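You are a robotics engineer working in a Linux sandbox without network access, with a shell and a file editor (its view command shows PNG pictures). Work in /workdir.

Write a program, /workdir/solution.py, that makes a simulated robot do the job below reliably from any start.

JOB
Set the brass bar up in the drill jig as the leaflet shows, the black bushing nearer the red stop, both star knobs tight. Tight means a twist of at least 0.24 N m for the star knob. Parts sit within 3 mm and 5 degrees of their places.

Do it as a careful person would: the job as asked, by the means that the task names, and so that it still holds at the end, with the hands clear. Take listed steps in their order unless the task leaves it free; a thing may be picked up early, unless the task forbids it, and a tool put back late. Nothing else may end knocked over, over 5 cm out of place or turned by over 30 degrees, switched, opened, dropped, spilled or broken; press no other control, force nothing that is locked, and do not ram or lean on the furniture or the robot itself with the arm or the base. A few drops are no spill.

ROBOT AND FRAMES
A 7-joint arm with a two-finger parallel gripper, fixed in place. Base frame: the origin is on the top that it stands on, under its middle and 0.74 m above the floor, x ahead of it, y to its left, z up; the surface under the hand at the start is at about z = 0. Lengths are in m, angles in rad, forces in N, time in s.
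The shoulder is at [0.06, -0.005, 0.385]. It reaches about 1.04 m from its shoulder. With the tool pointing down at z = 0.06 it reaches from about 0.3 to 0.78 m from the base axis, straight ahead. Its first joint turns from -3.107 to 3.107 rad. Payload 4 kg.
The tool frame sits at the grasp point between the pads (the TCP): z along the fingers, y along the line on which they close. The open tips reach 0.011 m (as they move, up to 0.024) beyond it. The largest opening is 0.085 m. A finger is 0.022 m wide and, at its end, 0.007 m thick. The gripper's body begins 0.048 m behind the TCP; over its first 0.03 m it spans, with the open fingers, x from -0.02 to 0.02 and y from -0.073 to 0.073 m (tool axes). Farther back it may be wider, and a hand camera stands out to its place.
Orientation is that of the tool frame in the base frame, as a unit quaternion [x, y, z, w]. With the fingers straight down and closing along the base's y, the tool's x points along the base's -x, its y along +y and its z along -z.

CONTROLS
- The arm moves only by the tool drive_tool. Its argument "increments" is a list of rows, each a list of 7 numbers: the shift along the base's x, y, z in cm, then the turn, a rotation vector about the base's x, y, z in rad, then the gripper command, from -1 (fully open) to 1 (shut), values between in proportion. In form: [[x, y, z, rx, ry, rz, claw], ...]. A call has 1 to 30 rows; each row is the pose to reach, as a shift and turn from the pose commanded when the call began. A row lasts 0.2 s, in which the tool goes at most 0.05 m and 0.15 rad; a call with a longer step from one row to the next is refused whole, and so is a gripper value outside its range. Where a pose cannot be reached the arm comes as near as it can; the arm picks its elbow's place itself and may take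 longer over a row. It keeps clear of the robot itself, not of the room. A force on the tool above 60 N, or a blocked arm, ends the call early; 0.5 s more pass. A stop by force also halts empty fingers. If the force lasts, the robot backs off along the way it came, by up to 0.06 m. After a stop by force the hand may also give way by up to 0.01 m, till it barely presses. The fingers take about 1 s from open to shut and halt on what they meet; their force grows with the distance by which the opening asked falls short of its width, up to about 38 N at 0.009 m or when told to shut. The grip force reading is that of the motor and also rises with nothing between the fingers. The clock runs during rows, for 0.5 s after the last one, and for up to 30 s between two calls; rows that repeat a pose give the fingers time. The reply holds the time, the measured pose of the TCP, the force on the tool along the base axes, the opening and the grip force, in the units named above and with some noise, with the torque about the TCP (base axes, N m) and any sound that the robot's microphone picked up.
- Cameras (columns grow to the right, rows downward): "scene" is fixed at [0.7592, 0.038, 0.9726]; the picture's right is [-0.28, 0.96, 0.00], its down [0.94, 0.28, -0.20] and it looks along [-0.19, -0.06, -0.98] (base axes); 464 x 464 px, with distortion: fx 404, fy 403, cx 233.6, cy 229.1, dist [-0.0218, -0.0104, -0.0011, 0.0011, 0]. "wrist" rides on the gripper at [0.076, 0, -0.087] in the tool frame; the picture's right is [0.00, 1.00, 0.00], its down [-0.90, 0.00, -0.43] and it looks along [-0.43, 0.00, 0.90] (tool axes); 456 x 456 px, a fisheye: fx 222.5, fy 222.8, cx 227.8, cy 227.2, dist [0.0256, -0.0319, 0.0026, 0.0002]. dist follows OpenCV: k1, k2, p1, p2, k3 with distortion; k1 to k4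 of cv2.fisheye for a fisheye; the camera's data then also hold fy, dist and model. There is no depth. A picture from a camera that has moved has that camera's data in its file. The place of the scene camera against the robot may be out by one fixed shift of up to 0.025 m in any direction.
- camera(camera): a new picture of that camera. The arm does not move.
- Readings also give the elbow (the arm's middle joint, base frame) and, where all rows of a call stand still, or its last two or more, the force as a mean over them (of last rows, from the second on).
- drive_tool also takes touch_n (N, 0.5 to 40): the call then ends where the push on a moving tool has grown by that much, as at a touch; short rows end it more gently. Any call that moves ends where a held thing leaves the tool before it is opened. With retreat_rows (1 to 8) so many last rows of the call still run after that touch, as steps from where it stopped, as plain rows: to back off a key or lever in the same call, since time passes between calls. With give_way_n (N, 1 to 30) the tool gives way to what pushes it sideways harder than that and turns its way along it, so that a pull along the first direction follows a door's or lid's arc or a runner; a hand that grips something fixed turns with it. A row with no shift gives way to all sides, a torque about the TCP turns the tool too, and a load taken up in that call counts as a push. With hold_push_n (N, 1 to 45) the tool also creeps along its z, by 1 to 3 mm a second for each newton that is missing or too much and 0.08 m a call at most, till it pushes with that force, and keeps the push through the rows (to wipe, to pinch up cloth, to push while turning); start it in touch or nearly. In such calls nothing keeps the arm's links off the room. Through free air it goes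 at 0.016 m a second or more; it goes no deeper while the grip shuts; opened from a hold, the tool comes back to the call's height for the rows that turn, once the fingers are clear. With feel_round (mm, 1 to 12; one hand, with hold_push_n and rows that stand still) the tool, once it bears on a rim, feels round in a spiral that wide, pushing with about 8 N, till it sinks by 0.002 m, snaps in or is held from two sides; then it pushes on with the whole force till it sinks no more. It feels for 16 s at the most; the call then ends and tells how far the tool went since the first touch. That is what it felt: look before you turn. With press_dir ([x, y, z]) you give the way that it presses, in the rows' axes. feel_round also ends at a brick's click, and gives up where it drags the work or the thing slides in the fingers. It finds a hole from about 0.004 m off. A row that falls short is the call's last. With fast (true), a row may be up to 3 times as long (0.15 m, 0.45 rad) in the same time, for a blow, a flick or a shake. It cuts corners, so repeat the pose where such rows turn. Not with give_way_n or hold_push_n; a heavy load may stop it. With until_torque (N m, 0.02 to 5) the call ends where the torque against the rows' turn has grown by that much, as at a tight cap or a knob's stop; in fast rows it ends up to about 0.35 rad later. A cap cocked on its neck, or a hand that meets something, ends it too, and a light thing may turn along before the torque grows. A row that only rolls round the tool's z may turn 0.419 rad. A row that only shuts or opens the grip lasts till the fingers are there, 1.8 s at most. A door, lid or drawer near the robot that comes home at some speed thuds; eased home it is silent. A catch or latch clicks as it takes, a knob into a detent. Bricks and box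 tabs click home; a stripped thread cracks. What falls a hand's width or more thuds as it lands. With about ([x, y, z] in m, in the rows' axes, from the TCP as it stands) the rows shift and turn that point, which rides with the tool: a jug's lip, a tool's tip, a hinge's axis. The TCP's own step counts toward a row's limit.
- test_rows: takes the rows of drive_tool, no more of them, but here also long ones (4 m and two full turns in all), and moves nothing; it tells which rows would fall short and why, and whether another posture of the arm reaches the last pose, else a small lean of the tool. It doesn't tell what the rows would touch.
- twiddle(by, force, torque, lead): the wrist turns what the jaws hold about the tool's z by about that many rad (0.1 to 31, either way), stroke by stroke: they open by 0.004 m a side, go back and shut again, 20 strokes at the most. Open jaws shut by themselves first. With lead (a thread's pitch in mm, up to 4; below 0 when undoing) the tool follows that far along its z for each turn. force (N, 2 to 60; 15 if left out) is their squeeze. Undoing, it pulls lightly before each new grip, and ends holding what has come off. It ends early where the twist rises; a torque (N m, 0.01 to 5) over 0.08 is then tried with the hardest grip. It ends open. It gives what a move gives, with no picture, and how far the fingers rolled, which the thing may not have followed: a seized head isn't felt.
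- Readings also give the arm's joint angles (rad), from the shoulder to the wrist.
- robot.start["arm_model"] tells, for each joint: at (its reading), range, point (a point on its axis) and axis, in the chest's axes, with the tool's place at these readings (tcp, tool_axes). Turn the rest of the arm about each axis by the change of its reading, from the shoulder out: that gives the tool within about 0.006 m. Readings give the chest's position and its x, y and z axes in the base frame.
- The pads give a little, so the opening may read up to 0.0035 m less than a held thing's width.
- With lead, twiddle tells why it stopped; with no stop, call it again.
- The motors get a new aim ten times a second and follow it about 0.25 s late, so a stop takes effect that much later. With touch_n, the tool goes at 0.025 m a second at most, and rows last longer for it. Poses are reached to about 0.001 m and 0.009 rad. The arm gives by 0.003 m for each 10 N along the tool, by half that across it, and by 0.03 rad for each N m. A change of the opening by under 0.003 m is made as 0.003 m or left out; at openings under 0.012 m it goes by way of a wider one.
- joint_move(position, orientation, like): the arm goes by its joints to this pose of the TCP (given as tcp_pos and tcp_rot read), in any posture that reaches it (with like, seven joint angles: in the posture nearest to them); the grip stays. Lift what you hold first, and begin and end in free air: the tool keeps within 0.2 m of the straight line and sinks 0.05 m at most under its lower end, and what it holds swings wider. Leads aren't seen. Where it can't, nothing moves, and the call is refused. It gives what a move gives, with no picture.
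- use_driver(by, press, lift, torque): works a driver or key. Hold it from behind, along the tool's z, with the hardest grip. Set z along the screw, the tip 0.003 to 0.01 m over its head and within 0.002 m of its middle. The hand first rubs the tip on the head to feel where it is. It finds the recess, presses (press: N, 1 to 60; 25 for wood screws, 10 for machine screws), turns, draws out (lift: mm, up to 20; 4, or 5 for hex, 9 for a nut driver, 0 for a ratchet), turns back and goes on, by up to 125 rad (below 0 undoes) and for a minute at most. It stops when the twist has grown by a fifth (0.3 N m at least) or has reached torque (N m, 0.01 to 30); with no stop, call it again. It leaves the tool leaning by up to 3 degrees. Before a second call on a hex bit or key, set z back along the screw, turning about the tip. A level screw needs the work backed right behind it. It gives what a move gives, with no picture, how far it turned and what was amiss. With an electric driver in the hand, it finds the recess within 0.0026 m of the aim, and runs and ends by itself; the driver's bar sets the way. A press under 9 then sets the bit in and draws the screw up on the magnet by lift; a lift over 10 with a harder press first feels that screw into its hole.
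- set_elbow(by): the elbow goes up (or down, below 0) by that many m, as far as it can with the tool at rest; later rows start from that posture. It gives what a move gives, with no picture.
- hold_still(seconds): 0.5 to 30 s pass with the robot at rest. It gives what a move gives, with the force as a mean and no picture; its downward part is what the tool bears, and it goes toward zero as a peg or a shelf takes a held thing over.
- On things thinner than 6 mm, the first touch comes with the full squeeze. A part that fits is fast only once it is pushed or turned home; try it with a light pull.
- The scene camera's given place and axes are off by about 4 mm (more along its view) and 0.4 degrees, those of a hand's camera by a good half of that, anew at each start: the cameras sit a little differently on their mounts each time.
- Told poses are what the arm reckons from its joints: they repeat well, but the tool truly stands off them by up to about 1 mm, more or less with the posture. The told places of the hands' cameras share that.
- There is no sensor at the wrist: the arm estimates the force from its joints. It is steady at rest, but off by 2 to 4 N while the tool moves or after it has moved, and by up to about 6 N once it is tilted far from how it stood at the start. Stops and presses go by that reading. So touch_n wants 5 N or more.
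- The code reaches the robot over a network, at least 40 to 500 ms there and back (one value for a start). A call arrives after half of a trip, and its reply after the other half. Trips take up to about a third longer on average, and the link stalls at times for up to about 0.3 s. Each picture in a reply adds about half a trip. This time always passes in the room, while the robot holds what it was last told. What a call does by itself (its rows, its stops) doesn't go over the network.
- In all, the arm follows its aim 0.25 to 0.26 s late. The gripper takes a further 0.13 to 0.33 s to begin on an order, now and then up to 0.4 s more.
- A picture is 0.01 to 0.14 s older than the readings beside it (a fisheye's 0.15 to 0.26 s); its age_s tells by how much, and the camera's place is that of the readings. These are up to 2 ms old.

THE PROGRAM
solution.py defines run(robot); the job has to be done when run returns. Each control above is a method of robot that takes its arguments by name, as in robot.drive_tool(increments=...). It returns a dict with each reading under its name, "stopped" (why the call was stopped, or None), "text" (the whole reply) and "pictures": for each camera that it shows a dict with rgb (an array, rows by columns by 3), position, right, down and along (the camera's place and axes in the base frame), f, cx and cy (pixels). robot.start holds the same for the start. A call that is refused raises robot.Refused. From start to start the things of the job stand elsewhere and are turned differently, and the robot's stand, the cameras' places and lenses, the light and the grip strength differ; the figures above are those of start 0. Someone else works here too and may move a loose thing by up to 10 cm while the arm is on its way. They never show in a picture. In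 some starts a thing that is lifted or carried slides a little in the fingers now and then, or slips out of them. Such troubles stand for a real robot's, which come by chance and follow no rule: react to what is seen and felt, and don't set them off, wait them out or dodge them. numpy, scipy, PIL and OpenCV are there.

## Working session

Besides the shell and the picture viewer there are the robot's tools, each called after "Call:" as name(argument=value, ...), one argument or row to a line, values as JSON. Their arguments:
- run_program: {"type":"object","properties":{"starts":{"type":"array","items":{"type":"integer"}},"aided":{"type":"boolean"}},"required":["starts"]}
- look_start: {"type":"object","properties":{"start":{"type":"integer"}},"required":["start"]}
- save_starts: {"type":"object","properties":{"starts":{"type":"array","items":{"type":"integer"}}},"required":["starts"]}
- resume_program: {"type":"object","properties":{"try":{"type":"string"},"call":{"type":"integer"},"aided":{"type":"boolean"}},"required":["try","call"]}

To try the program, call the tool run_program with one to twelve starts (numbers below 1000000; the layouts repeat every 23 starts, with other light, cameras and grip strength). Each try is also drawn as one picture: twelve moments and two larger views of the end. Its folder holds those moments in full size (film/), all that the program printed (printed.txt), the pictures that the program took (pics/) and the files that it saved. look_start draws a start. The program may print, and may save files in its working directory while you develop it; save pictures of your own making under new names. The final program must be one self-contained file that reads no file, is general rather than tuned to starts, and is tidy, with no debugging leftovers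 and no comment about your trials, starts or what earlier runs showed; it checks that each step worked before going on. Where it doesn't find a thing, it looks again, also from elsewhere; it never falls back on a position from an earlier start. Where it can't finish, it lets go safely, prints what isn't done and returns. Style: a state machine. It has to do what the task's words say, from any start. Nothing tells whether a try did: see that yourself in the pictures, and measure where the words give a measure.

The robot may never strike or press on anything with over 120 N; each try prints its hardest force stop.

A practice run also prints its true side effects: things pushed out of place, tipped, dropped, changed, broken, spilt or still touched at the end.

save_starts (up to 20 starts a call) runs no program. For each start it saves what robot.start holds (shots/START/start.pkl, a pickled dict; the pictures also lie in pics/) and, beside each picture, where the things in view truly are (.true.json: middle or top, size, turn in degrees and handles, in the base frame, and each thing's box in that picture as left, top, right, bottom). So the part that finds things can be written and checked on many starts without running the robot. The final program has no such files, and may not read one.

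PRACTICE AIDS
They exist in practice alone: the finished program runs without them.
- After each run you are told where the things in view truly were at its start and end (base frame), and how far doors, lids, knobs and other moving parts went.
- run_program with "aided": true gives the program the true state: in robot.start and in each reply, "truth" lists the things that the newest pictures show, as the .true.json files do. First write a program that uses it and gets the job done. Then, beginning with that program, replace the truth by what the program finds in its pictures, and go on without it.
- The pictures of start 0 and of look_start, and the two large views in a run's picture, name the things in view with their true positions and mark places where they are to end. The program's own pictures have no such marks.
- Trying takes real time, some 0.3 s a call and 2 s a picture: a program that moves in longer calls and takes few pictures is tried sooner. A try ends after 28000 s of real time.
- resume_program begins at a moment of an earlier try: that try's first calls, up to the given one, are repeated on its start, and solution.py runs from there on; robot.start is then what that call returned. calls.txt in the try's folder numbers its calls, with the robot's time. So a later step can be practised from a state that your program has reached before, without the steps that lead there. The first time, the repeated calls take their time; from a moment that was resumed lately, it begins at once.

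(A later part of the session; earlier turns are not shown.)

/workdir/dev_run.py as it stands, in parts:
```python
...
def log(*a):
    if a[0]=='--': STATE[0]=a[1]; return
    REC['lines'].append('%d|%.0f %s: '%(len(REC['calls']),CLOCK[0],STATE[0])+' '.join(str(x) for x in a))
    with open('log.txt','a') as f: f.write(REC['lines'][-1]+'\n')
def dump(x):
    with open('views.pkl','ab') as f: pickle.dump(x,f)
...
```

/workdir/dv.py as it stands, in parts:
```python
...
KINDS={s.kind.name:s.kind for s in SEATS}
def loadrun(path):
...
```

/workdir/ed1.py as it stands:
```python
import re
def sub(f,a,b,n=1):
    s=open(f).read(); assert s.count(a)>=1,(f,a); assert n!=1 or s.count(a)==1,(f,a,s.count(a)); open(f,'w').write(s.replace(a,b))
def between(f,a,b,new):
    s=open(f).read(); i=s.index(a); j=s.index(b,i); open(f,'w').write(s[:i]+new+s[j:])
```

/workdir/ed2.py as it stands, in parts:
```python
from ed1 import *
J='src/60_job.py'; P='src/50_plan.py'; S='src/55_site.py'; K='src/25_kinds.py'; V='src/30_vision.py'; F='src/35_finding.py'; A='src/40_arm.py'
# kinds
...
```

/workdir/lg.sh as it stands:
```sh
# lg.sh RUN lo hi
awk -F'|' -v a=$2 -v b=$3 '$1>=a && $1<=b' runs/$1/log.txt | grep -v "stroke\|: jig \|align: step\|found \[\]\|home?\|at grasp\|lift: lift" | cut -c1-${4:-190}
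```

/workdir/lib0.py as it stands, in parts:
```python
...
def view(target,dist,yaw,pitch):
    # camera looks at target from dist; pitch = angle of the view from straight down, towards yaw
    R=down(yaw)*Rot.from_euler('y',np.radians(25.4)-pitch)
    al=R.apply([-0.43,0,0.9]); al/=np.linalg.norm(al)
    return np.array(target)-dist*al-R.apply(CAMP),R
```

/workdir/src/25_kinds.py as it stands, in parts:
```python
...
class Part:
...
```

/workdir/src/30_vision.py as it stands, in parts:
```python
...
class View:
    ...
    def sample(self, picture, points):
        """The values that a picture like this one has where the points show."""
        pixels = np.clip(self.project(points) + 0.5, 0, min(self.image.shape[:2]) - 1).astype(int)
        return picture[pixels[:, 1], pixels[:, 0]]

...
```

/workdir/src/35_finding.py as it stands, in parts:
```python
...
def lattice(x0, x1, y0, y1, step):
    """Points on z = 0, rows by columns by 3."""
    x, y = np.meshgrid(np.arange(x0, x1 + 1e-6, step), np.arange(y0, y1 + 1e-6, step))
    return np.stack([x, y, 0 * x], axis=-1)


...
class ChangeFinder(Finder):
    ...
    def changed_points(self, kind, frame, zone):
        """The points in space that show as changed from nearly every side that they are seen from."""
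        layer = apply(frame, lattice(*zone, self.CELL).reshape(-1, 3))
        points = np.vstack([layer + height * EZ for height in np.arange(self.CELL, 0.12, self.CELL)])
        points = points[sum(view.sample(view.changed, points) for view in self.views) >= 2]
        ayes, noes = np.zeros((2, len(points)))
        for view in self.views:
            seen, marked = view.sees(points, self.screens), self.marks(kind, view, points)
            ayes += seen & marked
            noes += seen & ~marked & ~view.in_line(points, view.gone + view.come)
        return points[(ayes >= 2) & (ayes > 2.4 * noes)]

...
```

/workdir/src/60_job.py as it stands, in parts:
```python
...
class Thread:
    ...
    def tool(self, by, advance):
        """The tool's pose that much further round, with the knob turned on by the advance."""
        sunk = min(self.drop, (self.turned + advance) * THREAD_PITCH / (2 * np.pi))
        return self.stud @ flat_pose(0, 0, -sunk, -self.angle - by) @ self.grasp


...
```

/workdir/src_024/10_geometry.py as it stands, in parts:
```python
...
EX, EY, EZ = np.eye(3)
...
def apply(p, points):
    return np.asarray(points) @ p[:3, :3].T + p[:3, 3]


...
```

```bash
cd /workdir && python - <<'EOF'
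from ed1 import *
sub('src/35_finding.py','''        layer = apply(frame, lattice(*zone, self.CELL).reshape(-1, 3))
        points = np.vstack([layer + height * EZ for height in np.arange(self.CELL, 0.12, self.CELL)])
        points = points[sum(view.sample(view.changed, points) for view in self.views) >= 2]
''','''        ground = apply(frame, lattice(*zone, self.CELL).reshape(-1, 3))
        layers = (ground + height * EZ for height in np.arange(self.CELL, 0.12, self.CELL))
        points = np.vstack([layer[sum(view.sample(view.changed, layer) for view in self.views) >= 2]
                            for layer in layers])
''')
EOF
sh mk.sh; export OMP_NUM_THREADS=1 OPENBLAS_NUM_THREADS=1; /usr/bin/time -f %MkB python -c "import solution"; python r5.py runs/024_start117 | cut -c1-150; rm -rf runs/00* runs/01[0-6]*; du -sh runs
```

```text
2245 solution.py
024_start117 365 star knob ['0.49 0.21 1.0', '0.49 0.21 1.0']
3.8G	runs
bash: /usr/bin/time: No such file or directory
```

Call:
run_program(
  starts=[138,139,141,142,146,147,149,150,151],
  aided=true,
)

```text
start 138: the program ran to its end; ended at 1321 s after 597 calls; force stops 0; side effects: none; picture: runs/025_start138/film.png
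truly, at the start (base frame, m): vee block middle [0.323, -0.179, 0.02], turned 122.0 degrees; vee block middle [0.296, -0.045, 0.021], turned -23.0 degrees; stop pin middle [0.661, 0.294, 0.034], turned 45.0 degrees; brass bar middle [0.402, 0.206, 0.01], turned -159.0 degrees; bushing plate middle [0.575, 0.041, 0.011], turned 61.0 degrees; black drill bushing middle [0.759, 0.028, 0.011], turned 159.0 degrees; gold drill bushing middle [0.72, 0.296, 0.011], turned -47.0 degrees; star knob middle [0.637, 0.135, 0.019], turned -94.0 degrees; star knob middle [0.609, 0.201, 0.019], turned -179.0 degrees; drill jig leaflet middle [0.286, 0.293, 0.133], turned 45.0 degrees; mower bail middle [-0.012, 0.45, 0.245], turned to -0.0 degrees (shut 0.0, open 36.0); mower starter handle middle [0.194, 0.451, 0.029], slid to -0.0 (shut 0.0, open 0.45)
truly, at the end (base frame, m): vee block middle [0.409, -0.076, 0.041], turned -135.0 degrees; vee block middle [0.472, -0.012, 0.041], turned -135.0 degrees; stop pin middle [0.487, 0.003, 0.04], turned -76.0 degrees; brass bar middle [0.44, -0.044, 0.054], turned -135.0 degrees; bushing plate middle [0.44, -0.044, 0.07], turned 45.0 degrees; black drill bushing middle [0.43, -0.055, 0.076], turned 159.0 degrees; gold drill bushing middle [0.451, -0.034, 0.076], turned -34.0 degrees; star knob middle [0.413, -0.017, 0.088], turned -158.0 degrees; star knob middle [0.467, -0.071, 0.088], turned -146.0 degrees; jig base middle [0.44, -0.044, 0.045], turned 45.0 degrees; jig kit board middle [0.502, 0.078, 0.011], turned 45.0 degrees; drill jig leaflet middle [0.286, 0.293, 0.133], turned 45.0 degrees
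truly, parts that move: mower bail turns from 0 (shut) to 36 (open) degrees: -0 at the start, -0 to -0 on the way, -0 at the end; mower starter handle slides from 0 (shut) to 450 (open) mm: -0 at the start, -0 to -0 on the way, -0 at the end
carry: a move was stopped: the held thing left the tool; the commanded pose is now the measured one
597|1321 finish: END [] cpu 285 MB 273

start 139: the program ran to its end; ended at 1495 s after 703 calls; force stops 0; side effects: none; picture: runs/025_start139/film.png
truly, at the start (base frame, m): vee block middle [0.359, -0.229, 0.021], turned -14.0 degrees; vee block middle [0.25, -0.083, 0.021], turned 84.0 degrees; stop pin middle [0.626, 0.258, 0.034], turned 45.0 degrees; brass bar middle [0.478, 0.296, 0.01], turned -163.0 degrees; bushing plate middle [0.594, -0.116, 0.005], turned 33.0 degrees; black drill bushing middle [0.687, 0.013, 0.011], turned 82.0 degrees; gold drill bushing middle [0.659, 0.132, 0.017], turned -153.0 degrees; star knob middle [0.846, 0.126, 0.013], turned 93.0 degrees; star knob middle [0.619, 0.105, 0.019], turned 167.0 degrees; drill jig leaflet middle [0.29, 0.292, 0.133], turned 47.0 degrees; jig kit board middle [0.467, 0.042, 0.011], turned 45.0 degrees; mower starter handle middle [0.159, 0.415, 0.029], slid to -0.0 (shut 0.0, open 0.45); jig base middle [0.405, -0.08, 0.045], turned 45.0 degrees
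truly, at the end (base frame, m): vee block middle [0.374, -0.112, 0.041], turned -135.0 degrees; vee block middle [0.438, -0.049, 0.041], turned -135.0 degrees; stop pin middle [0.453, -0.033, 0.04], turned -35.0 degrees; brass bar middle [0.406, -0.08, 0.054], turned -135.0 degrees; bushing plate middle [0.406, -0.08, 0.07], turned -135.0 degrees; black drill bushing middle [0.396, -0.091, 0.076], turned 82.0 degrees; gold drill bushing middle [0.416, -0.07, 0.076], turned -3.0 degrees; star knob middle [0.379, -0.053, 0.088], turned 14.0 degrees; star knob middle [0.433, -0.107, 0.088], turned -161.0 degrees; jig base middle [0.406, -0.08, 0.045], turned 45.0 degrees; jig kit board middle [0.467, 0.042, 0.011], turned 45.0 degrees; drill jig leaflet middle [0.29, 0.292, 0.133], turned 47.0 degrees
truly, parts that move: mower starter handle slides from 0 (shut) to 450 (open) mm: -0 at the start, -0 to -0 on the way, -0 at the end
pick: the stop pin is not seen where it was
carry: a move was stopped: the held thing left the tool; the commanded pose is now the measured one
carry: a move was stopped: the held thing left the tool; the commanded pose is now the measured one
701|1495 finish: END [] cpu 322 MB 273

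start 141: the program ran to its end; ended at 1345 s after 565 calls; force stops 0; side effects: none; picture: runs/025_start141/film.png
truly, at the start (base frame, m): vee block middle [0.409, 0.118, 0.021], turned 5.0 degrees; vee block middle [0.307, 0.123, 0.021], turned -111.0 degrees; stop pin middle [0.26, 0.675, 0.034], turned 90.0 degrees; brass bar middle [0.225, 0.47, 0.016], turned -51.0 degrees; bushing plate middle [0.439, 0.477, 0.01], turned 142.0 degrees; black drill bushing middle [0.323, 0.613, 0.017], turned 6.0 degrees; gold drill bushing middle [0.519, 0.624, 0.011], turned -126.0 degrees; star knob middle [0.337, 0.536, 0.019], turned 102.0 degrees; star knob middle [0.467, 0.594, 0.013], turned -27.0 degrees; drill jig leaflet middle [0.039, 0.478, 0.133], turned 86.0 degrees; jig kit board middle [0.3, 0.41, 0.011], turned 90.0 degrees; jig base middle [0.343, 0.28, 0.045], turned 90.0 degrees; mower starter handle middle [-0.181, 0.456, 0.029], slid to -0.0 (shut 0.0, open 0.45)
truly, at the end (base frame, m): vee block middle [0.343, 0.325, 0.041], turned 90.0 degrees; vee block middle [0.343, 0.235, 0.041], turned 90.0 degrees; stop pin middle [0.343, 0.346, 0.04], turned -15.0 degrees; brass bar middle [0.343, 0.28, 0.054], turned 90.0 degrees; bushing plate middle [0.343, 0.28, 0.07], turned 90.0 degrees; black drill bushing middle [0.343, 0.265, 0.076], turned 20.0 degrees; gold drill bushing middle [0.343, 0.295, 0.076], turned 54.0 degrees; star knob middle [0.381, 0.28, 0.088], turned -173.0 degrees; star knob middle [0.305, 0.28, 0.088], turned 1.0 degrees; jig base middle [0.343, 0.28, 0.045], turned 90.0 degrees; jig kit board middle [0.3, 0.41, 0.011], turned 90.0 degrees; drill jig leaflet middle [0.039, 0.478, 0.133],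 turned 86.0 degrees
truly, parts that move: mower starter handle slides from 0 (shut) to 450 (open) mm: -0 at the start, -0 to -0 on the way, -0 at the end
565|1344 finish: END [] cpu 240 MB 231

start 142: the program ran to its end; ended at 1559 s after 698 calls; force stops 0; side effects: none; picture: runs/025_start142/film.png
truly, at the start (base frame, m): vee block middle [0.207, 0.222, 0.015], turned 6.0 degrees; vee block middle [0.135, 0.067, 0.019], turned 39.0 degrees; stop pin middle [0.647, -0.237, 0.034], turned -45.0 degrees; brass bar middle [0.413, 0.097, 0.016], turned 137.0 degrees; bushing plate middle [0.364, -0.237, 0.009], turned 162.0 degrees; black drill bushing middle [0.549, -0.355, 0.017], turned 13.0 degrees; gold drill bushing middle [0.538, -0.424, 0.011], turned -151.0 degrees; star knob middle [0.65, -0.333, 0.016], turned -137.0 degrees; star knob middle [0.532, -0.175, 0.019], turned 83.0 degrees; jig kit board middle [0.431, -0.078, 0.011], turned -45.0 degrees; jig base middle [0.309, -0.016, 0.045], turned -45.0 degrees; drill jig leaflet middle [0.556, 0.175, 0.133], turned -43.0 degrees
truly, at the end (base frame, m): vee block middle [0.277, 0.016, 0.041], turned -45.0 degrees; vee block middle [0.341, -0.048, 0.041], turned -45.0 degrees; stop pin middle [0.356, -0.063, 0.04], turned 45.0 degrees; brass bar middle [0.309, -0.016, 0.054], turned -45.0 degrees; bushing plate middle [0.309, -0.016, 0.07], turned -45.0 degrees; black drill bushing middle [0.298, -0.006, 0.076], turned 27.0 degrees; gold drill bushing middle [0.319, -0.026, 0.076], turned 134.0 degrees; star knob middle [0.282, -0.043, 0.088], turned -9.0 degrees; star knob middle [0.336, 0.011, 0.088], turned 111.0 degrees; jig base middle [0.309, -0.016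, 0.045], turned -45.0 degrees; jig kit board middle [0.431, -0.078, 0.011], turned -45.0 degrees; drill jig leaflet middle [0.556, 0.175, 0.133], turned -43.0 degrees
truly, parts that move: mower starter handle slides from 0 (shut) to 450 (open) mm: -0 at the start, -0 to -0 on the way, -0 at the end
698|1559 finish: END [] cpu 288 MB 232

start 146: the program ran to its end; ended at 1511 s after 584 calls; force stops 0; side effects: none; picture: runs/025_start146/film.png
truly, at the start (base frame, m): vee block middle [0.294, -0.086, 0.021], turned 94.0 degrees; vee block middle [0.223, -0.166, 0.015], turned 109.0 degrees; stop pin middle [0.661, 0.294, 0.034], turned 45.0 degrees; brass bar middle [0.428, 0.168, 0.016], turned -14.0 degrees; bushing plate middle [0.628, 0.013, 0.01], turned -141.0 degrees; black drill bushing middle [0.738, 0.176, 0.017], turned -152.0 degrees; gold drill bushing middle [0.733, 0.028, 0.011], turned -57.0 degrees; star knob middle [0.646, 0.168, 0.019], turned -12.0 degrees; star knob middle [0.745, 0.305, 0.013], turned -116.0 degrees; jig kit board middle [0.502, 0.078, 0.011], turned 45.0 degrees; jig base middle [0.441, -0.044, 0.045], turned 45.0 degrees; drill jig leaflet middle [0.313, 0.305, 0.133], turned 46.0 degrees
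truly, at the end (base frame, m): vee block middle [0.472, -0.011, 0.041], turned 45.0 degrees; vee block middle [0.408, -0.075, 0.041], turned -135.0 degrees; stop pin middle [0.487, 0.004, 0.04], turned -135.0 degrees; brass bar middle [0.44, -0.043, 0.054], turned 45.0 degrees; bushing plate middle [0.44, -0.043, 0.07], turned -135.0 degrees; black drill bushing middle [0.429, -0.054, 0.076], turned 178.0 degrees; gold drill bushing middle [0.451, -0.032, 0.076], turned 18.0 degrees; star knob middle [0.414, -0.017, 0.088], turned -100.0 degrees; star knob middle [0.467, -0.07, 0.088], turned -161.0 degrees; jig base middle [0.44, -0.044, 0.045], turned 45.0 degrees; jig kit board middle [0.502, 0.079, 0.011], turned 45.0 degrees; drill jig leaflet middle [0.313, 0.305, 0.133], turned 46.0 degrees
truly, parts that move: mower starter handle slides from 0 (shut) to 450 (open) mm: -0 at the start, -0 to -0 on the way, -0 at the end
584|1511 finish: END [] cpu 245 MB 273

start 147: the program ran to its end; ended at 1519 s after 610 calls; force stops 0; side effects: none; picture: runs/025_start147/film.png
truly, at the start (base frame, m): vee block middle [0.22, -0.175, 0.015], turned -75.0 degrees; vee block middle [0.366, -0.205, 0.021], turned -123.0 degrees; stop pin middle [0.661, 0.294, 0.034], turned 45.0 degrees; brass bar middle [0.305, 0.06, 0.016], turned 172.0 degrees; bushing plate middle [0.593, 0.071, 0.011], turned 175.0 degrees; black drill bushing middle [0.738, 0.311, 0.011], turned 114.0 degrees; gold drill bushing middle [0.73, 0.261, 0.017], turned 65.0 degrees; star knob middle [0.84, 0.188, 0.013], turned -17.0 degrees; star knob middle [0.658, 0.227, 0.019], turned 122.0 degrees; jig base middle [0.441, -0.044, 0.045], turned 45.0 degrees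; jig kit board middle [0.502, 0.078, 0.011], turned 45.0 degrees
truly, at the end (base frame, m): vee block middle [0.471, -0.013, 0.041], turned 45.0 degrees; vee block middle [0.408, -0.076, 0.041], turned 45.0 degrees; stop pin middle [0.487, 0.003, 0.04], turned -45.0 degrees; brass bar middle [0.44, -0.044, 0.054], turned -135.0 degrees; bushing plate middle [0.439, -0.045, 0.07], turned 45.0 degrees; black drill bushing middle [0.429, -0.055, 0.076], turned 39.0 degrees; gold drill bushing middle [0.45, -0.034, 0.076], turned 80.0 degrees; star knob middle [0.466, -0.071, 0.088], turned 142.0 degrees; star knob middle [0.413, -0.017, 0.088], turned 34.0 degrees; jig base middle [0.44, -0.044, 0.045], turned 45.0 degrees; jig kit board middle [0.502, 0.078, 0.011], turned 45.0 degrees; drill jig leaflet middle [0.265, 0.29, 0.133], turned 44.0 degrees
truly, parts that move: mower starter handle slides from 0 (shut) to 450 (open) mm: -0 at the start, -0 to -0 on the way, -0 at the end
carry: a move was stopped: the held thing left the tool; the commanded pose is now the measured one
610|1518 finish: END [] cpu 313 MB 273

start 149: the program ran to its end; ended at 1554 s after 667 calls; force stops 0; side effects: none; picture: runs/025_start149/film.png
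truly, at the start (base frame, m): vee block middle [0.303, -0.138, 0.021], turned 66.0 degrees; vee block middle [0.222, -0.087, 0.019], turned -80.0 degrees; stop pin middle [0.626, 0.329, 0.034], turned 45.0 degrees; brass bar middle [0.37, 0.243, 0.01], turned 44.0 degrees; bushing plate middle [0.579, 0.067, 0.011], turned 28.0 degrees; black drill bushing middle [0.751, 0.097, 0.011], turned 71.0 degrees; gold drill bushing middle [0.723, 0.338, 0.011], turned -149.0 degrees; star knob middle [0.668, 0.223, 0.019], turned -168.0 degrees; star knob middle [0.701, 0.119, 0.013], turned 150.0 degrees; jig kit board middle [0.467, 0.113, 0.011], turned 45.0 degrees; jig base middle [0.405, -0.009, 0.045], turned 45.0 degrees; drill jig leaflet middle [0.257, 0.281, 0.133], turned 44.0 degrees
truly, at the end (base frame, m): vee block middle [0.437, 0.023, 0.041], turned 44.0 degrees; vee block middle [0.372, -0.041, 0.041], turned 44.0 degrees; stop pin middle [0.452, 0.038, 0.04], turned -30.0 degrees; brass bar middle [0.405, -0.008, 0.054], turned -136.0 degrees; bushing plate middle [0.404, -0.009, 0.07], turned -135.0 degrees; black drill bushing middle [0.394, -0.019, 0.076], turned -49.0 degrees; gold drill bushing middle [0.415, 0.002, 0.076], turned -149.0 degrees; star knob middle [0.432, -0.036, 0.088], turned 80.0 degrees; star knob middle [0.378, 0.018, 0.088], turned 77.0 degrees; jig base middle [0.405, -0.009, 0.045], turned 45.0 degrees; jig kit board middle [0.466, 0.113, 0.011], turned 45.0 degrees; drill jig leaflet middle [0.257, 0.281, 0.133], turned 44.0 degrees
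truly, parts that move: mower starter handle slides from 0 (shut) to 450 (open) mm: -0 at the start, -0 to -0 on the way, -0 at the end
There is no room to take the brass bar.
carry: a move was stopped: the held thing left the tool; the commanded pose is now the measured one
carry: a move was stopped: the held thing left the tool; the commanded pose is now the measured one
667|1554 finish: END [] cpu 387 MB 276

start 150: the program ran to its end; ended at 2777 s after 1194 calls; force stops 0; side effects: none; picture: runs/025_start150/film.png
truly, at the start (base frame, m): vee block middle [0.059, -0.264, 0.015], turned 70.0 degrees; vee block middle [0.114, -0.322, 0.021], turned 93.0 degrees; stop pin middle [0.675, -0.26, 0.034], turned 0.0 degrees; brass bar middle [0.517, -0.119, 0.01], turned 28.0 degrees; bushing plate middle [0.459, -0.422, 0.011], turned -59.0 degrees; black drill bushing middle [0.657, -0.408, 0.017], turned 67.0 degrees; gold drill bushing middle [0.626, -0.357, 0.017], turned -98.0 degrees; star knob middle [0.565, -0.405, 0.019], turned 150.0 degrees; star knob middle [0.573, -0.286, 0.019], turned 27.0 degrees; jig base middle [0.28, -0.343, 0.045], turned 0.0 degrees; jig kit board middle [0.41, -0.3, 0.011], turned 0.0 degrees
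truly, at the end (base frame, m): vee block middle [0.324, -0.344, 0.041], turned 180.0 degrees; vee block middle [0.234, -0.343, 0.041], turned 180.0 degrees; stop pin middle [0.346, -0.343, 0.04], turned 76.0 degrees; brass bar middle [0.279, -0.343, 0.054], turned 0.0 degrees; bushing plate middle [0.279, -0.343, 0.07], turned 180.0 degrees; black drill bushing middle [0.264, -0.343, 0.076], turned 22.0 degrees; gold drill bushing middle [0.294, -0.343, 0.076], turned 77.0 degrees; star knob middle [0.279, -0.305, 0.088], turned -147.0 degrees; star knob middle [0.279, -0.381, 0.088], turned 93.0 degrees; jig base middle [0.279, -0.343, 0.045], turned 0.0 degrees; jig kit board middle [0.409, -0.3, 0.011], turned 0.0 degrees; drill jig leaflet middle [0.408, 0.01, 0.133], turned 1.0 degrees
truly, parts that move: mower starter handle slides from 0 (shut) to 450 (open) mm: -0 at the start, -0 to -0 on the way, -0 at the end
insert: the vee block does not go into its seat
insert: the vee block does not go into its seat
carry: a move was stopped: the held thing left the tool; the commanded pose is now the measured one
carry: a move was stopped: the held thing left the tool; the commanded pose is now the measured one
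insert: the vee block does not go into its seat
insert: the vee block does not go into its seat
insert: the vee block does not go into its seat
insert: the vee block does not go into its seat
inspect: the vee block is not where it seemed to be
carry: a move was stopped: the held thing left the tool; the commanded pose is now the measured one
carry: a move was stopped: the held thing left the tool; the commanded pose is now the measured one
carry: a move was stopped: the held thing left the tool; the commanded pose is now the measured one
carry: a move was stopped: the held thing left the tool; the commanded pose is now the measured one
1194|2776 finish: END [] cpu 523 MB 282

start 151: the program ran to its end; ended at 641 s after 326 calls; force stops 0; side effects: none; picture: runs/025_start151/film.png
truly, at the start (base frame, m): vee block middle [0.051, -0.235, 0.015], turned 175.0 degrees; vee block middle [0.119, -0.437, 0.019], turned -70.0 degrees; stop pin middle [0.675, -0.26, 0.034], turned 0.0 degrees; brass bar middle [0.2, -0.204, 0.016], turned -100.0 degrees; bushing plate middle [0.472, -0.386, 0.011], turned 161.0 degrees; black drill bushing middle [0.618, -0.29, 0.017], turned -13.0 degrees; gold drill bushing middle [0.606, -0.548, 0.011], turned 44.0 degrees; star knob middle [0.546, -0.535, 0.013], turned -48.0 degrees; star knob middle [0.56, -0.341, 0.019], turned -162.0 degrees; jig base middle [0.28, -0.343, 0.045], turned 0.0 degrees; jig kit board middle [0.41, -0.3, 0.011], turned 0.0 degrees; drill jig leaflet middle [0.436, -0.023, 0.133], turned -1.0 degrees
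truly, at the end (base frame, m): vee block middle [0.25, -0.317, 0.041], turned -119.0 degrees; vee block middle [0.231, -0.345, 0.059], turned 178.0 degrees; stop pin middle [0.675, -0.26, 0.034], turned 0.0 degrees; brass bar middle [0.2, -0.204, 0.016], turned -100.0 degrees; bushing plate middle [0.472, -0.386, 0.011], turned 161.0 degrees; black drill bushing middle [0.618, -0.29, 0.017], turned -13.0 degrees; gold drill bushing middle [0.606, -0.548, 0.011], turned 44.0 degrees; star knob middle [0.546, -0.535, 0.013], turned -48.0 degrees; star knob middle [0.56, -0.341, 0.019], turned -162.0 degrees; jig base middle [0.28, -0.343, 0.045], turned 0.0 degrees; jig kit board middle [0.41, -0.3, 0.011], turned 0.0 degrees; drill jig leaflet middle [0.436, -0.023, 0.133], turned -1.0 degrees
truly, parts that move: mower starter handle slides from 0 (shut) to 450 (open) mm: -0 at the start, -0 to -0 on the way, -0 at the end
align: the vee block does not come to rest over its seat
align: the vee block does not come to rest over its seat
carry: a move was stopped: the held thing left the tool; the commanded pose is now the measured one
align: the vee block does not come to rest over its seat
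align: the vee block does not come to rest over its seat
align: the vee block does not come to rest over its seat
align: the vee block does not come to rest over its seat
align: the vee block does not come to rest over its seat
align: the vee block does not come to rest over its seat
align: the vee block does not come to rest over its seat
Not done: the vee block by the red stop is not in place.
Not done: the vee block by the pin is not in place.
Not done: the stop pin is not in place.
Not done: the brass bar is not in place.
Not done: the bushing plate is not in place.
Not done: the black bushing is not in place.
Not done: the gold bushing is not in place.
Not done: the first star knob is not in place.
Not done: the second star knob is not in place.
324|641 give_up: END ['vee block by the red stop', 'vee block by the pin', 'stop pin', 'brass bar', 'bushing plate', 'black bushing', 'gold bushing', 'first star knob', 'second star knob'] cpu 158 MB 225
```

```bash
cd /workdir; head -75 runs/025_start151/log.txt | cut -c1-175
```

```text
2|1 find_jig: jig found 0.41
12|20 find_furniture: furniture [156.2 317.7   1.9] [-0.  -0.  -1.8] 0.76
12|20 find_furniture: furniture [636.1  59.9   1.7] [-0.  -0.  -0.4] 0.65
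30|70 calibrate_camera: calibration [-1.7  2.3  3.7] [-0.   0.2  0.1] [ 280.2 -342.     0.1] [ 0.1  0.1 -0.2] 0.53
30|70 calibrate_camera: furniture [153.8 321.1   1.5] [ 0.  -0.  -1.2] 0.77
30|70 calibrate_camera: furniture [635.4  66.9   0.7] [ 0.  -0.  -0.1] 0.65
48|110 survey: found [('bushi', 0.63, 0.73, 'T[-0.7  1.9 -0.3]/0'), ('brass', 0.49, 0.52, 'T[-0.2  1.6 -0.6]/0'), ('star ', 0.5, 0.47, 'T[-0.4  2.5 -0. ]/0'), ('star ', 0.39, 
54|148 survey: jig [-0.2  0.6  0.   0.1  0.  -0.9] 0.46
54|148 choose: == vee block by the red stop
60|169 inspect: inspect vee block [-229.1  106.8   -0.4] [ -0.1   0.1 175. ] 0.38 0.34 T[ 0.4  0.5 -0.1]/0
60|169 inspect: found []
60|169 inspect: home? 214.1 4.9 0.0
60|169 plan_grasp: plan 0.4 direct open 0.062 tilts [20.  19.9] grip [-6.5  0.  30.8] [  0. 160.   0.]
66|187 pick: hover [-1.   0.  -0.  -0.  -0.1  5.4] 0.29
67|190 pick: at grasp [ 0.3  0.3 -0.2 -0.5 -0.9  1.3] None [0.1 0.5 2.4]
68|192 pick: closed 0.0441 38.2 [0.1 0.8 2.6]
69|194 lift: lift 0.0441 [ 1.   0.1 -1.5] None
77|215 align: held [-0.7  0.3 -0.2 -0.2  0.9  0.9] 0.34 0.0441 T[ 0.7  0.6 -0.2]/0
77|215 align: jig [ 0.5 -0.6  0.   0.1 -0.   3.2] 0.41
77|215 align: step [  0.8  -0.8 -21.8   2.7   1.5   5.5]
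80|218 align: held [ 0.1  0.1  0.  -0.2 -0.  -0.1] 0.11 0.0441 T[ 0.6  0.6 22. ]/0
80|218 align: jig [ 0.1  0.1  0.   0.  -0.  -0.4] 0.48
80|218 align: step [ 0.   0.4 -6.9  3.   0.5  4.2]
83|221 align: held [ 0.   0.1  0.  -0.1 -0.  -0.2] 0.1 0.0441 T[ 0.4  0.7 22.1]/0
83|221 align: jig [-0.  -0.   0.   0.   0.   0.7] 0.48
83|221 align: step [ 0.2  0.1 -7.   3.   0.6  4.8]
86|224 align: held [ 0.1  0.1  0.  -0.1 -0.1 -0.2] 0.11 0.0441 T[ 0.4  0.6 22.2]/0
86|224 align: jig [ 0.   0.1  0.   0.   0.  -0.4] 0.48
86|224 align: step [ 0.2  0.3 -7.   3.   0.5  4.4]
89|227 align: held [ 0.1  0.1  0.  -0.1 -0.1 -0.1] 0.1 0.0441 T[ 0.4  0.5 22.2]/0
89|227 align: jig [-0.1 -0.1  0.   0.   0.1 -0.8] 0.47
89|227 align: step [ 0.2  0.4 -7.   3.   0.5  3.6]
90|229 align: TROUBLE the vee block does not come to rest over its seat
94|233 align: held [ 0.   0.2  0.  -0.2 -0.  -0. ] 0.1 0.0441 T[ 0.1  0.8 22.5]/0
94|233 align: jig [-0.1 -0.1  0.   0.   0.   1. ] 0.44
94|233 align: step [  0.4  -0.1 -22.3   3.1   0.6   4.8]
97|237 align: held [-0.1  0.3 -0.  -0.4  0.1  0. ] 0.1 0.0441 T[ 0.2  0.6 21.9]/0
97|237 align: jig [ 0.4 -0.   0.   0.   0.  -0.3] 0.49
97|237 align: step [ 0.7  0.1 -6.6  3.3  0.8  4.6]
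100|240 align: held [-0.1  0.4 -0.  -0.3  0.  -0.1] 0.1 0.0441 T[ 0.1  0.6 21.9]/0
100|240 align: jig [-0.  -0.1  0.   0.   0.   0.5] 0.49
100|240 align: step [ 0.8  0.  -6.6  3.3  0.8  5. ]
103|243 align: held [-0.1  0.3 -0.  -0.3  0.1 -0.1] 0.1 0.0441 T[ 0.2  0.5 22. ]/0
103|243 align: jig [ 0.1  0.1  0.   0.   0.1 -0.3] 0.51
103|243 align: step [ 0.7  0.2 -6.7  3.4  0.9  4.8]
106|246 align: held [-0.1  0.3 -0.  -0.3  0.  -0.1] 0.1 0.0441 T[ 0.2  0.5 22. ]/0
106|246 align: jig [-0.  -0.   0.   0.   0.1 -0.1] 0.51
106|246 align: step [ 0.7  0.2 -6.7  3.3  0.9  4.6]
107|247 align: TROUBLE the vee block does not come to rest over its seat
109|252 carry: TROUBLE a move was stopped: the held thing left the tool; the commanded pose is now the measured one
117|265 inspect: inspect vee block [-161.2  -91.9    2.9] [  9.2  -9.  110.1] 0.36 0.32 T[ 0.2  0.8 -1.3]/12
117|265 inspect: found []
117|265 inspect: home? 151.7 70.3 0.0
117|265 plan_grasp: plan 0.21 direct open 0.062 tilts [2.  9.9] grip [-3.3  0.  31.6] [  0. 170.   0.]
121|289 pick: hover [-0.1 -0.3 -0.   0.   0.  -5.1] 0.45
122|292 pick: at grasp [-0.1 -0.3 -0.2  0.5 -3.1  2.6] None [1.3 0.5 2. ]
123|295 pick: closed 0.0441 38.1 [1.1 1.1 3.3]
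124|297 lift: lift 0.0441 [ 1.8  1.7 -2.9] None
130|306 align: held [-0.1  0.1 -0.   1.1 -0.2 -1.9] 0.33 0.0441 T[ 0.6  0.4 -0.5]/2
130|306 align: jig [-0.5  0.2  0.   0.   0.  -1. ] 0.44
130|306 align: step [ -0.1   0.7 -22.2  -3.    0.3   0.6]
133|309 align: held [-0.   0.6 -0.1  1.5 -0.  -1.4] 0.27 0.0441 T[ 0.4  1.  -0.8]/2
133|309 align: jig [ 0.  -0.2  0.  -0.   0.   0.1] 0.48
133|309 align: step [  0.   -0.1 -13.9  -3.5   2.6   1.1]
136|312 align: held [-0.2  0.2 -0.1  1.1  0.  -0.7] 0.3 0.0441 T[ 0.5  1.2 -0.7]/1
136|312 align: jig [-0.2  0.3  0.   0.  -0.   0.3] 0.45
136|312 align: step [ -0.3  -0.1 -14.   -1.   -3.4   0.4]
139|315 align: held [-0.2  0.3 -0.1  1.3  0.  -0.8] 0.29 0.0441 T[ 0.4  1.1 -0.6]/1
139|315 align: jig [-0.  -0.   0.   0.   0.  -0.4] 0.44
139|315 align: step [ -0.2   0.  -14.1  -1.2  -3.4  -0. ]
142|318 align: held [ 0.   0.3  0.   1.5 -0.2 -1.2] 0.32 0.0441 T[ 0.7  0.6 -0.4]/1
142|318 align: jig [ 0.5  0.   0.   0.   0.  -0.4] 0.46
142|318 align: step [ -0.1   0.5 -14.2  -1.3  -3.6  -1. ]
143|320 align: TROUBLE the vee block does not come to rest over its seat
147|324 align: held [-0.1  0.6 -0.1  1.6 -0.1 -1.5] 0.3 0.0441 T[ 0.1  0.7 -0.6]/1
```

```bash
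cd /workdir && sh lg.sh 025_start150 80 330 150 | head -90
```

```text
82|223 insert: down [ 2. -0.  0.] [-0.5  0.5  4.9  0.4  2.5 -0.8] [-0.5  0.6 -1.5] stopped in row 9: th 0.0441
85|227 insert: down [-2.  0.  0.] [-0.4  0.1 12.8  0.4 -3.5 -0.8] [ 0.4 -0.3 -0.6] stopped in row 4: th 0.0441
88|232 insert: down [ 1.  -1.7  0. ] [ 0.4 -0.4 12.8  0.4 -3.5  1.2] [-2.   1.1 -0.5] stopped in row 4: th 0.0441
91|236 insert: down [-1.   1.7  0. ] [ 0.4  0.  12.7 -3.6  6.5  1.2] [-0.7 -0.5 -1.4] stopped in row 4: th 0.0441
94|241 insert: down [-1.  -1.7  0. ] [-0.5 -0.2 12.6  2.4 -1.5  1.2] [-0.2 -1.6  1.7] stopped in row 4: th 0.0441
97|246 insert: down [1.  1.7 0. ] [ 0.1 -0.9  4.9 -1.6 -3.5 -0.8] [ 0.7 -3.3 -3.1] stopped in row 9: th 0.0441
100|251 insert: down [ 4. -0.  0.] [-0.1  0.8 12.9  0.4 -3.5 -0.8] [-0.7 -0.6 -1.6] stopped in row 4: th 0.0441
103|255 insert: down [-4.  0.  0.] [ 0.8  0.1 12.6  0.4  6.5 -0.8] [-0.2 -1.7 -2.1] stopped in row 4: th 0.0441
104|256 insert: TROUBLE the vee block does not go into its seat
108|262 align: held [ 0.1  0.3  0.   0.4 -0.2  0.2] 0.06 0.0441 T[-0.3 -0.4  3.9]/0
111|266 align: held [ 0.1  0.4  0.1  0.2 -0.4  0.2] 0.06 0.0441 T[ 0.2 -0.6  4.1]/1
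113|270 insert: down [0. 0. 0.] [-0.5 -0.1 13.  -1.1  0.4 -1.7] [ 1.3 -0.6 -1.9] stopped in row 4: th 0.0441
116|274 insert: down [ 2. -0.  0.] [ 0.8  0.2 12.6 -1.1  0.4 -1.7] [-0.3  0.7 -0.7] stopped in row 4: th 0.0441
119|279 insert: down [-2.  0.  0.] [ 0.1 -0.1 12.7 -1.1  0.4 -1.7] [-0.6 -0.8 -0.4] stopped in row 4: th 0.0441
122|284 insert: down [ 1.  -1.7  0. ] [-0.4  1.1  5.   4.9  0.4  6.3] [-0.8  0.5 -0.9] stopped in row 9: th 0.0441
125|288 insert: down [-1.   1.7  0. ] [ 0.2 -1.2 12.4  4.9  0.4 -1.7] [-0.1 -0.2 -0.2] stopped in row 4: th 0.0441
128|293 insert: down [-1.  -1.7  0. ] [-0.3 -0.1 12.6 -3.1 -5.6 -1.7] [ 0.  -1.5  1. ] stopped in row 4: th 0.0441
131|297 insert: down [1.  1.7 0. ] [ 0.5  0.5 12.4 -7.1  2.4 -1.7] [-1.7  0.  -2.2] stopped in row 4: th 0.0441
134|302 insert: down [ 4. -0.  0.] [-0.6 -0.4 12.8  4.9  0.4  6.3] [-1.5  0.9 -1.4] stopped in row 4: th 0.0441
137|306 insert: down [-4.  0.  0.] [ 0.8 -0.2 12.6  4.9  0.4 -1.7] [ 1.2  0.  -1.2] stopped in row 4: th 0.0441
138|307 insert: TROUBLE the vee block does not go into its seat
144|317 set_down: held [-0.  -0.2  0.  -0.   0.  -0.1] 0.03 0.0441 T[-0.   0.2  8.2]/1
146|323 set_down: set down [ 0.1 -0.3  8.7 -0.6 -2.6 -2.1] [-0.5  0.1 -1.9] stopped in row 9: the force on
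155|337 inspect: inspect vee block [ -20.2 -200.7    0.1] [ 0.1 -0.2 -0.2] 0.39 0.36 T[-0.9 -0.2 -0.1]/0
155|337 plan_grasp: plan 0.22 direct open 0.062 tilts [0.  0.2] grip [ 0.   0.  31.9] [  0. 180.   0.]
159|359 pick: hover [-0.5  0.1 -0.   0.  -0.   2.4] 0.38
161|364 pick: closed 0.0441 43.2 [-0.6 -0.7  0.1]
164|374 carry: TROUBLE a move was stopped: the held thing left the tool; the commanded pose is now the measured one
190|424 compare: changes ['0.47 0.31 T[-1.5 -0.  -0.1]/0', '0.47 0.30 T[-1.5 -0.  -0.1]/0']
196|456 inspect: inspect vee block [ -23.  -115.4    0.2] [-0.1 -0.2 81.4] 0.36 0.33 T[-1.5  0.1 -0.1]/0
196|456 plan_grasp: plan 0.16 direct open 0.062 tilts [0.  0.2] grip [ 0.   0.  31.9] [  0. 180.   0.]
200|465 pick: hover [-0.2 -0.   0.  -0.   0.   3.8] 0.24
202|470 pick: closed 0.0441 43.1 [-0.6 -1.   0.9]
206|478 carry: TROUBLE a move was stopped: the held thing left the tool; the commanded pose is now the measured one
232|522 compare: changes ['0.55 0.37 T[-1.9 -0.1 -0.1]/90', '0.55 0.37 T[-1.9 -0.1 -0.1]/90']
239|548 inspect: inspect vee block [ -39.2 -115.6   12. ] [ 95.   48.3 -94.7] 0.49 0.46 T[-1.5 -0.1 -0.1]/90
239|548 plan_grasp: plan 2.44 direct open 0.062 tilts [55.  34.8] grip [ 5.9  0.  28.5] [  -0. -145.   -0.]
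245|563 pick: hover [-0.1 -0.2 -0.   0.  -0.  -6.5] 0.44
247|569 pick: closed 0.0441 44.6 [-1.8  0.1  4.5]
253|591 align: held [ 0.6 -0.   0.2 -0.6 -0.4  0.8] 0.16 0.0441 T[-2.5  0.3  0. ]/0
256|595 align: held [ 0.2 -0.1  0.1  0.1 -0.  -0.4] 0.09 0.0441 T[-1.7  0.5  0.7]/0
258|601 insert: down [0. 0. 0.] [-0.5  0.1  0.9  3.   0.5 -1.7] [1.2 3.  0.7] stopped in row 12: t 0.0441
268|620 check_seat: seated 0.43 0.45 T[-1.1 -1.1 -0.4]/0
268|620 choose: == vee block by the pin
274|630 inspect: inspect vee block [-221.5   79.4   -0.2] [-0.  -0.2 69.6] 0.3 0.27 T[-1.6  0.3 -0.1]/0
274|630 plan_grasp: plan 0.19 direct open 0.062 tilts [10.  10.2] grip [ 3.3  0.  31.6] [  -0. -170.   -0.]
278|646 pick: hover [ 0.4 -0.2 -0.  -0.  -0.  -2.8] 0.24
280|651 pick: closed 0.0441 43.8 [-0.5 -0.8  1.6]
287|664 align: held [-0.1 -0.3 -0.  -0.1  0.1 -0.2] 0.09 0.0441 T[-0.  -0.9  5.8]/0
290|668 align: held [ 0.  -0.1  0.   0.2  0.  -0.3] 0.07 0.0441 T[-0.8 -0.4  5.2]/0
292|673 insert: down [0. 0. 0.] [ 0.9  0.   6.2  0.2  0.6 -1.5] [ 0.4 -0.1 -1.5] stopped in row 8: th 0.0441
295|678 insert: down [ 2. -0.  0.] [-1.   0.   6.   0.2  2.6 -1.5] [-1.2 -1.1 -1.6] stopped in row 9: th 0.0441
298|682 insert: down [-2.  0.  0.] [ 0.1  0.  14.1  2.3 -1.4  0.3] [-0.8 -1.1 -0.4] stopped in row 4: th 0.0441
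301|688 insert: down [ 1.  -1.7  0. ] [-0.1  0.9  6.3  4.3 -1.4  0.1] [ 1.4  2.3 -0.4] stopped in row 9: th 0.0441
304|693 insert: down [-1.   1.7  0. ] [  1.5  -1.2   6.3 -14.   -3.3  -2.3] [ 3.9 -3.8 -0.2] stopped in row 8: th 0.0441
307|697 insert: down [-1.  -1.7  0. ] [-0.9  0.3 14.   5.   2.6  8.1] [-0.4 -1.6 -1.7] stopped in row 4: th 0.0441
310|703 insert: down [1.  1.7 0. ] [-0.3 -1.4  6.3 -1.8 -1.4 -1.3] [ 0.  -3.8 -2.7] stopped in row 9: th 0.0441
313|707 insert: down [ 4. -0.  0.] [-2.   0.3 12.8 -4.   8.6 -3.1] [-2.6 -2.8 -2.4] stopped in row 5: th 0.0441
316|712 insert: down [-4.  0.  0.] [ 1.4  1.5 14.2  6.1 -3.4 -2.1] [ 0.3 -1.2 -2.7] stopped in row 4: th 0.0441
317|713 insert: TROUBLE the vee block does not go into its seat
321|718 align: held [ 0.  -0.4  0.  -0.2  0.  -0.3] 0.08 0.0441 T[-0.8 -0.7  5.3]/0
324|722 align: held [ 0.  -0.3  0.  -0.1 -0.  -0.2] 0.08 0.0441 T[-0.7 -0.9  5.4]/0
326|726 insert: down [0. 0. 0.] [ 0.6 -0.   6.1  1.6  0.6 -2.2] [ 0.6 -0.9 -0.2] stopped in row 8: th 0.0441
329|732 insert: down [ 2. -0.  0.] [-0.7 -0.1  6.1 -0.4  0.6 -2. ] [-1.1 -1.3  1.2] stopped in row 8: th 0.0441
```

```bash
cd /workdir && cat > sl.py <<'EOF'
# collects views of held parts with their truth
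from h9 import *
C=[]
for run in sorted(glob.glob('runs/02[2-5]_start*')):
    if not os.path.exists(run+'/log.txt'): continue
    d=loadrun(run); last=None
    for v in d['views']:
        if v.load and v.state in('align','set_down') and v.opening<0.07:
            kind=KINDS[v.load]; p=Part(kind,v.tool@v.held)
            T=[t for t in v.truth if t['name']==kind.name and 'centre' in t]
            if not T: continue
            t=min(T,key=lambda t:np.linalg.norm(t['centre']-p.middle)); e=(np.array(t['centre'])-p.middle)*1000
            if np.linalg.norm(e)>40: continue
            key=(kind.name,round(e[2]/2))
            if key==last and v.call-lastcall<40: continue
            last,lastcall=key,v.call
            w=dict(v.__dict__); w['image']=v.image.astype(np.uint8); w['hand']=v.hand.solids; w.pop('truth')
            C.append(dict(run=run[5:],call=v.call,kind=kind.name,err=e,tilt=t['tilt'],views=[w]))
    del d
pickle.dump(C,open('held.pkl','wb')); print(len(C))
for c in C:
    if abs(c['err'][2])>1.8: print(c['run'],c['call'],c['kind'],c['err'].round(1),c['tilt'])
EOF
export OMP_NUM_THREADS=1 OPENBLAS_NUM_THREADS=1; python sl.py
```

```text
210
022_start22 245 vee block [-0.9 -0.4  2.4] 15
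022_start33 195 stop pin [ 0.   1.2 10.6] 0
022_start35 284 bushing plate [ 0.3 -1.5  7.4] 11
022_start8 272 bushing plate [-0.6 -0.1 -4.9] 1
022_start8 306 bushing plate [-1.   0.  -5.2] 0
022_start8 309 bushing plate [-1.4 -0.  -4.9] 0
023_start41 226 vee block [ 0.6 -0.8 -3.9] 0
024_start120 323 black drill bushing [ 0.1  0.1 -2.6] 0
024_start121 375 black drill bushing [-0.5 -0.1 -2.2] 1
025_start138 69 vee block [ 1.2 -0.  -3.5] 0
025_start138 318 gold drill bushing [-0.2 -0.4 -2.2] 0
025_start139 74 vee block [-0.5  0.5 -4.3] 0
025_start139 118 vee block [-0.9 -0.6 -2.6] 1
025_start142 108 vee block [ 0.5  0.1 -8.2] 5
025_start142 233 bushing plate [ 0.1 -0.5 -6.1] 0
025_start142 272 black drill bushing [ 0.6  0.3 -2.4] 0
025_start147 71 vee block [ 0.  -0.6 -4.4] 0
025_start149 75 vee block [-0.5 -0.3 -3.8] 0
025_start150 74 vee block [ 0.2  0.8 -4.8] 0
025_start150 144 vee block [-0.1  0.4 -8.2] 1
025_start150 287 vee block [-0.   1.2 -5.8] 0
025_start150 355 vee block [-0.2  0.5 -5.7] 0
025_start150 380 vee block [  2.   -0.  -15.5] 0
025_start150 445 vee block [  2.    1.2 -14.9] 0
025_start151 80 vee block [  0.2  -0.3 -21.9] 0
```

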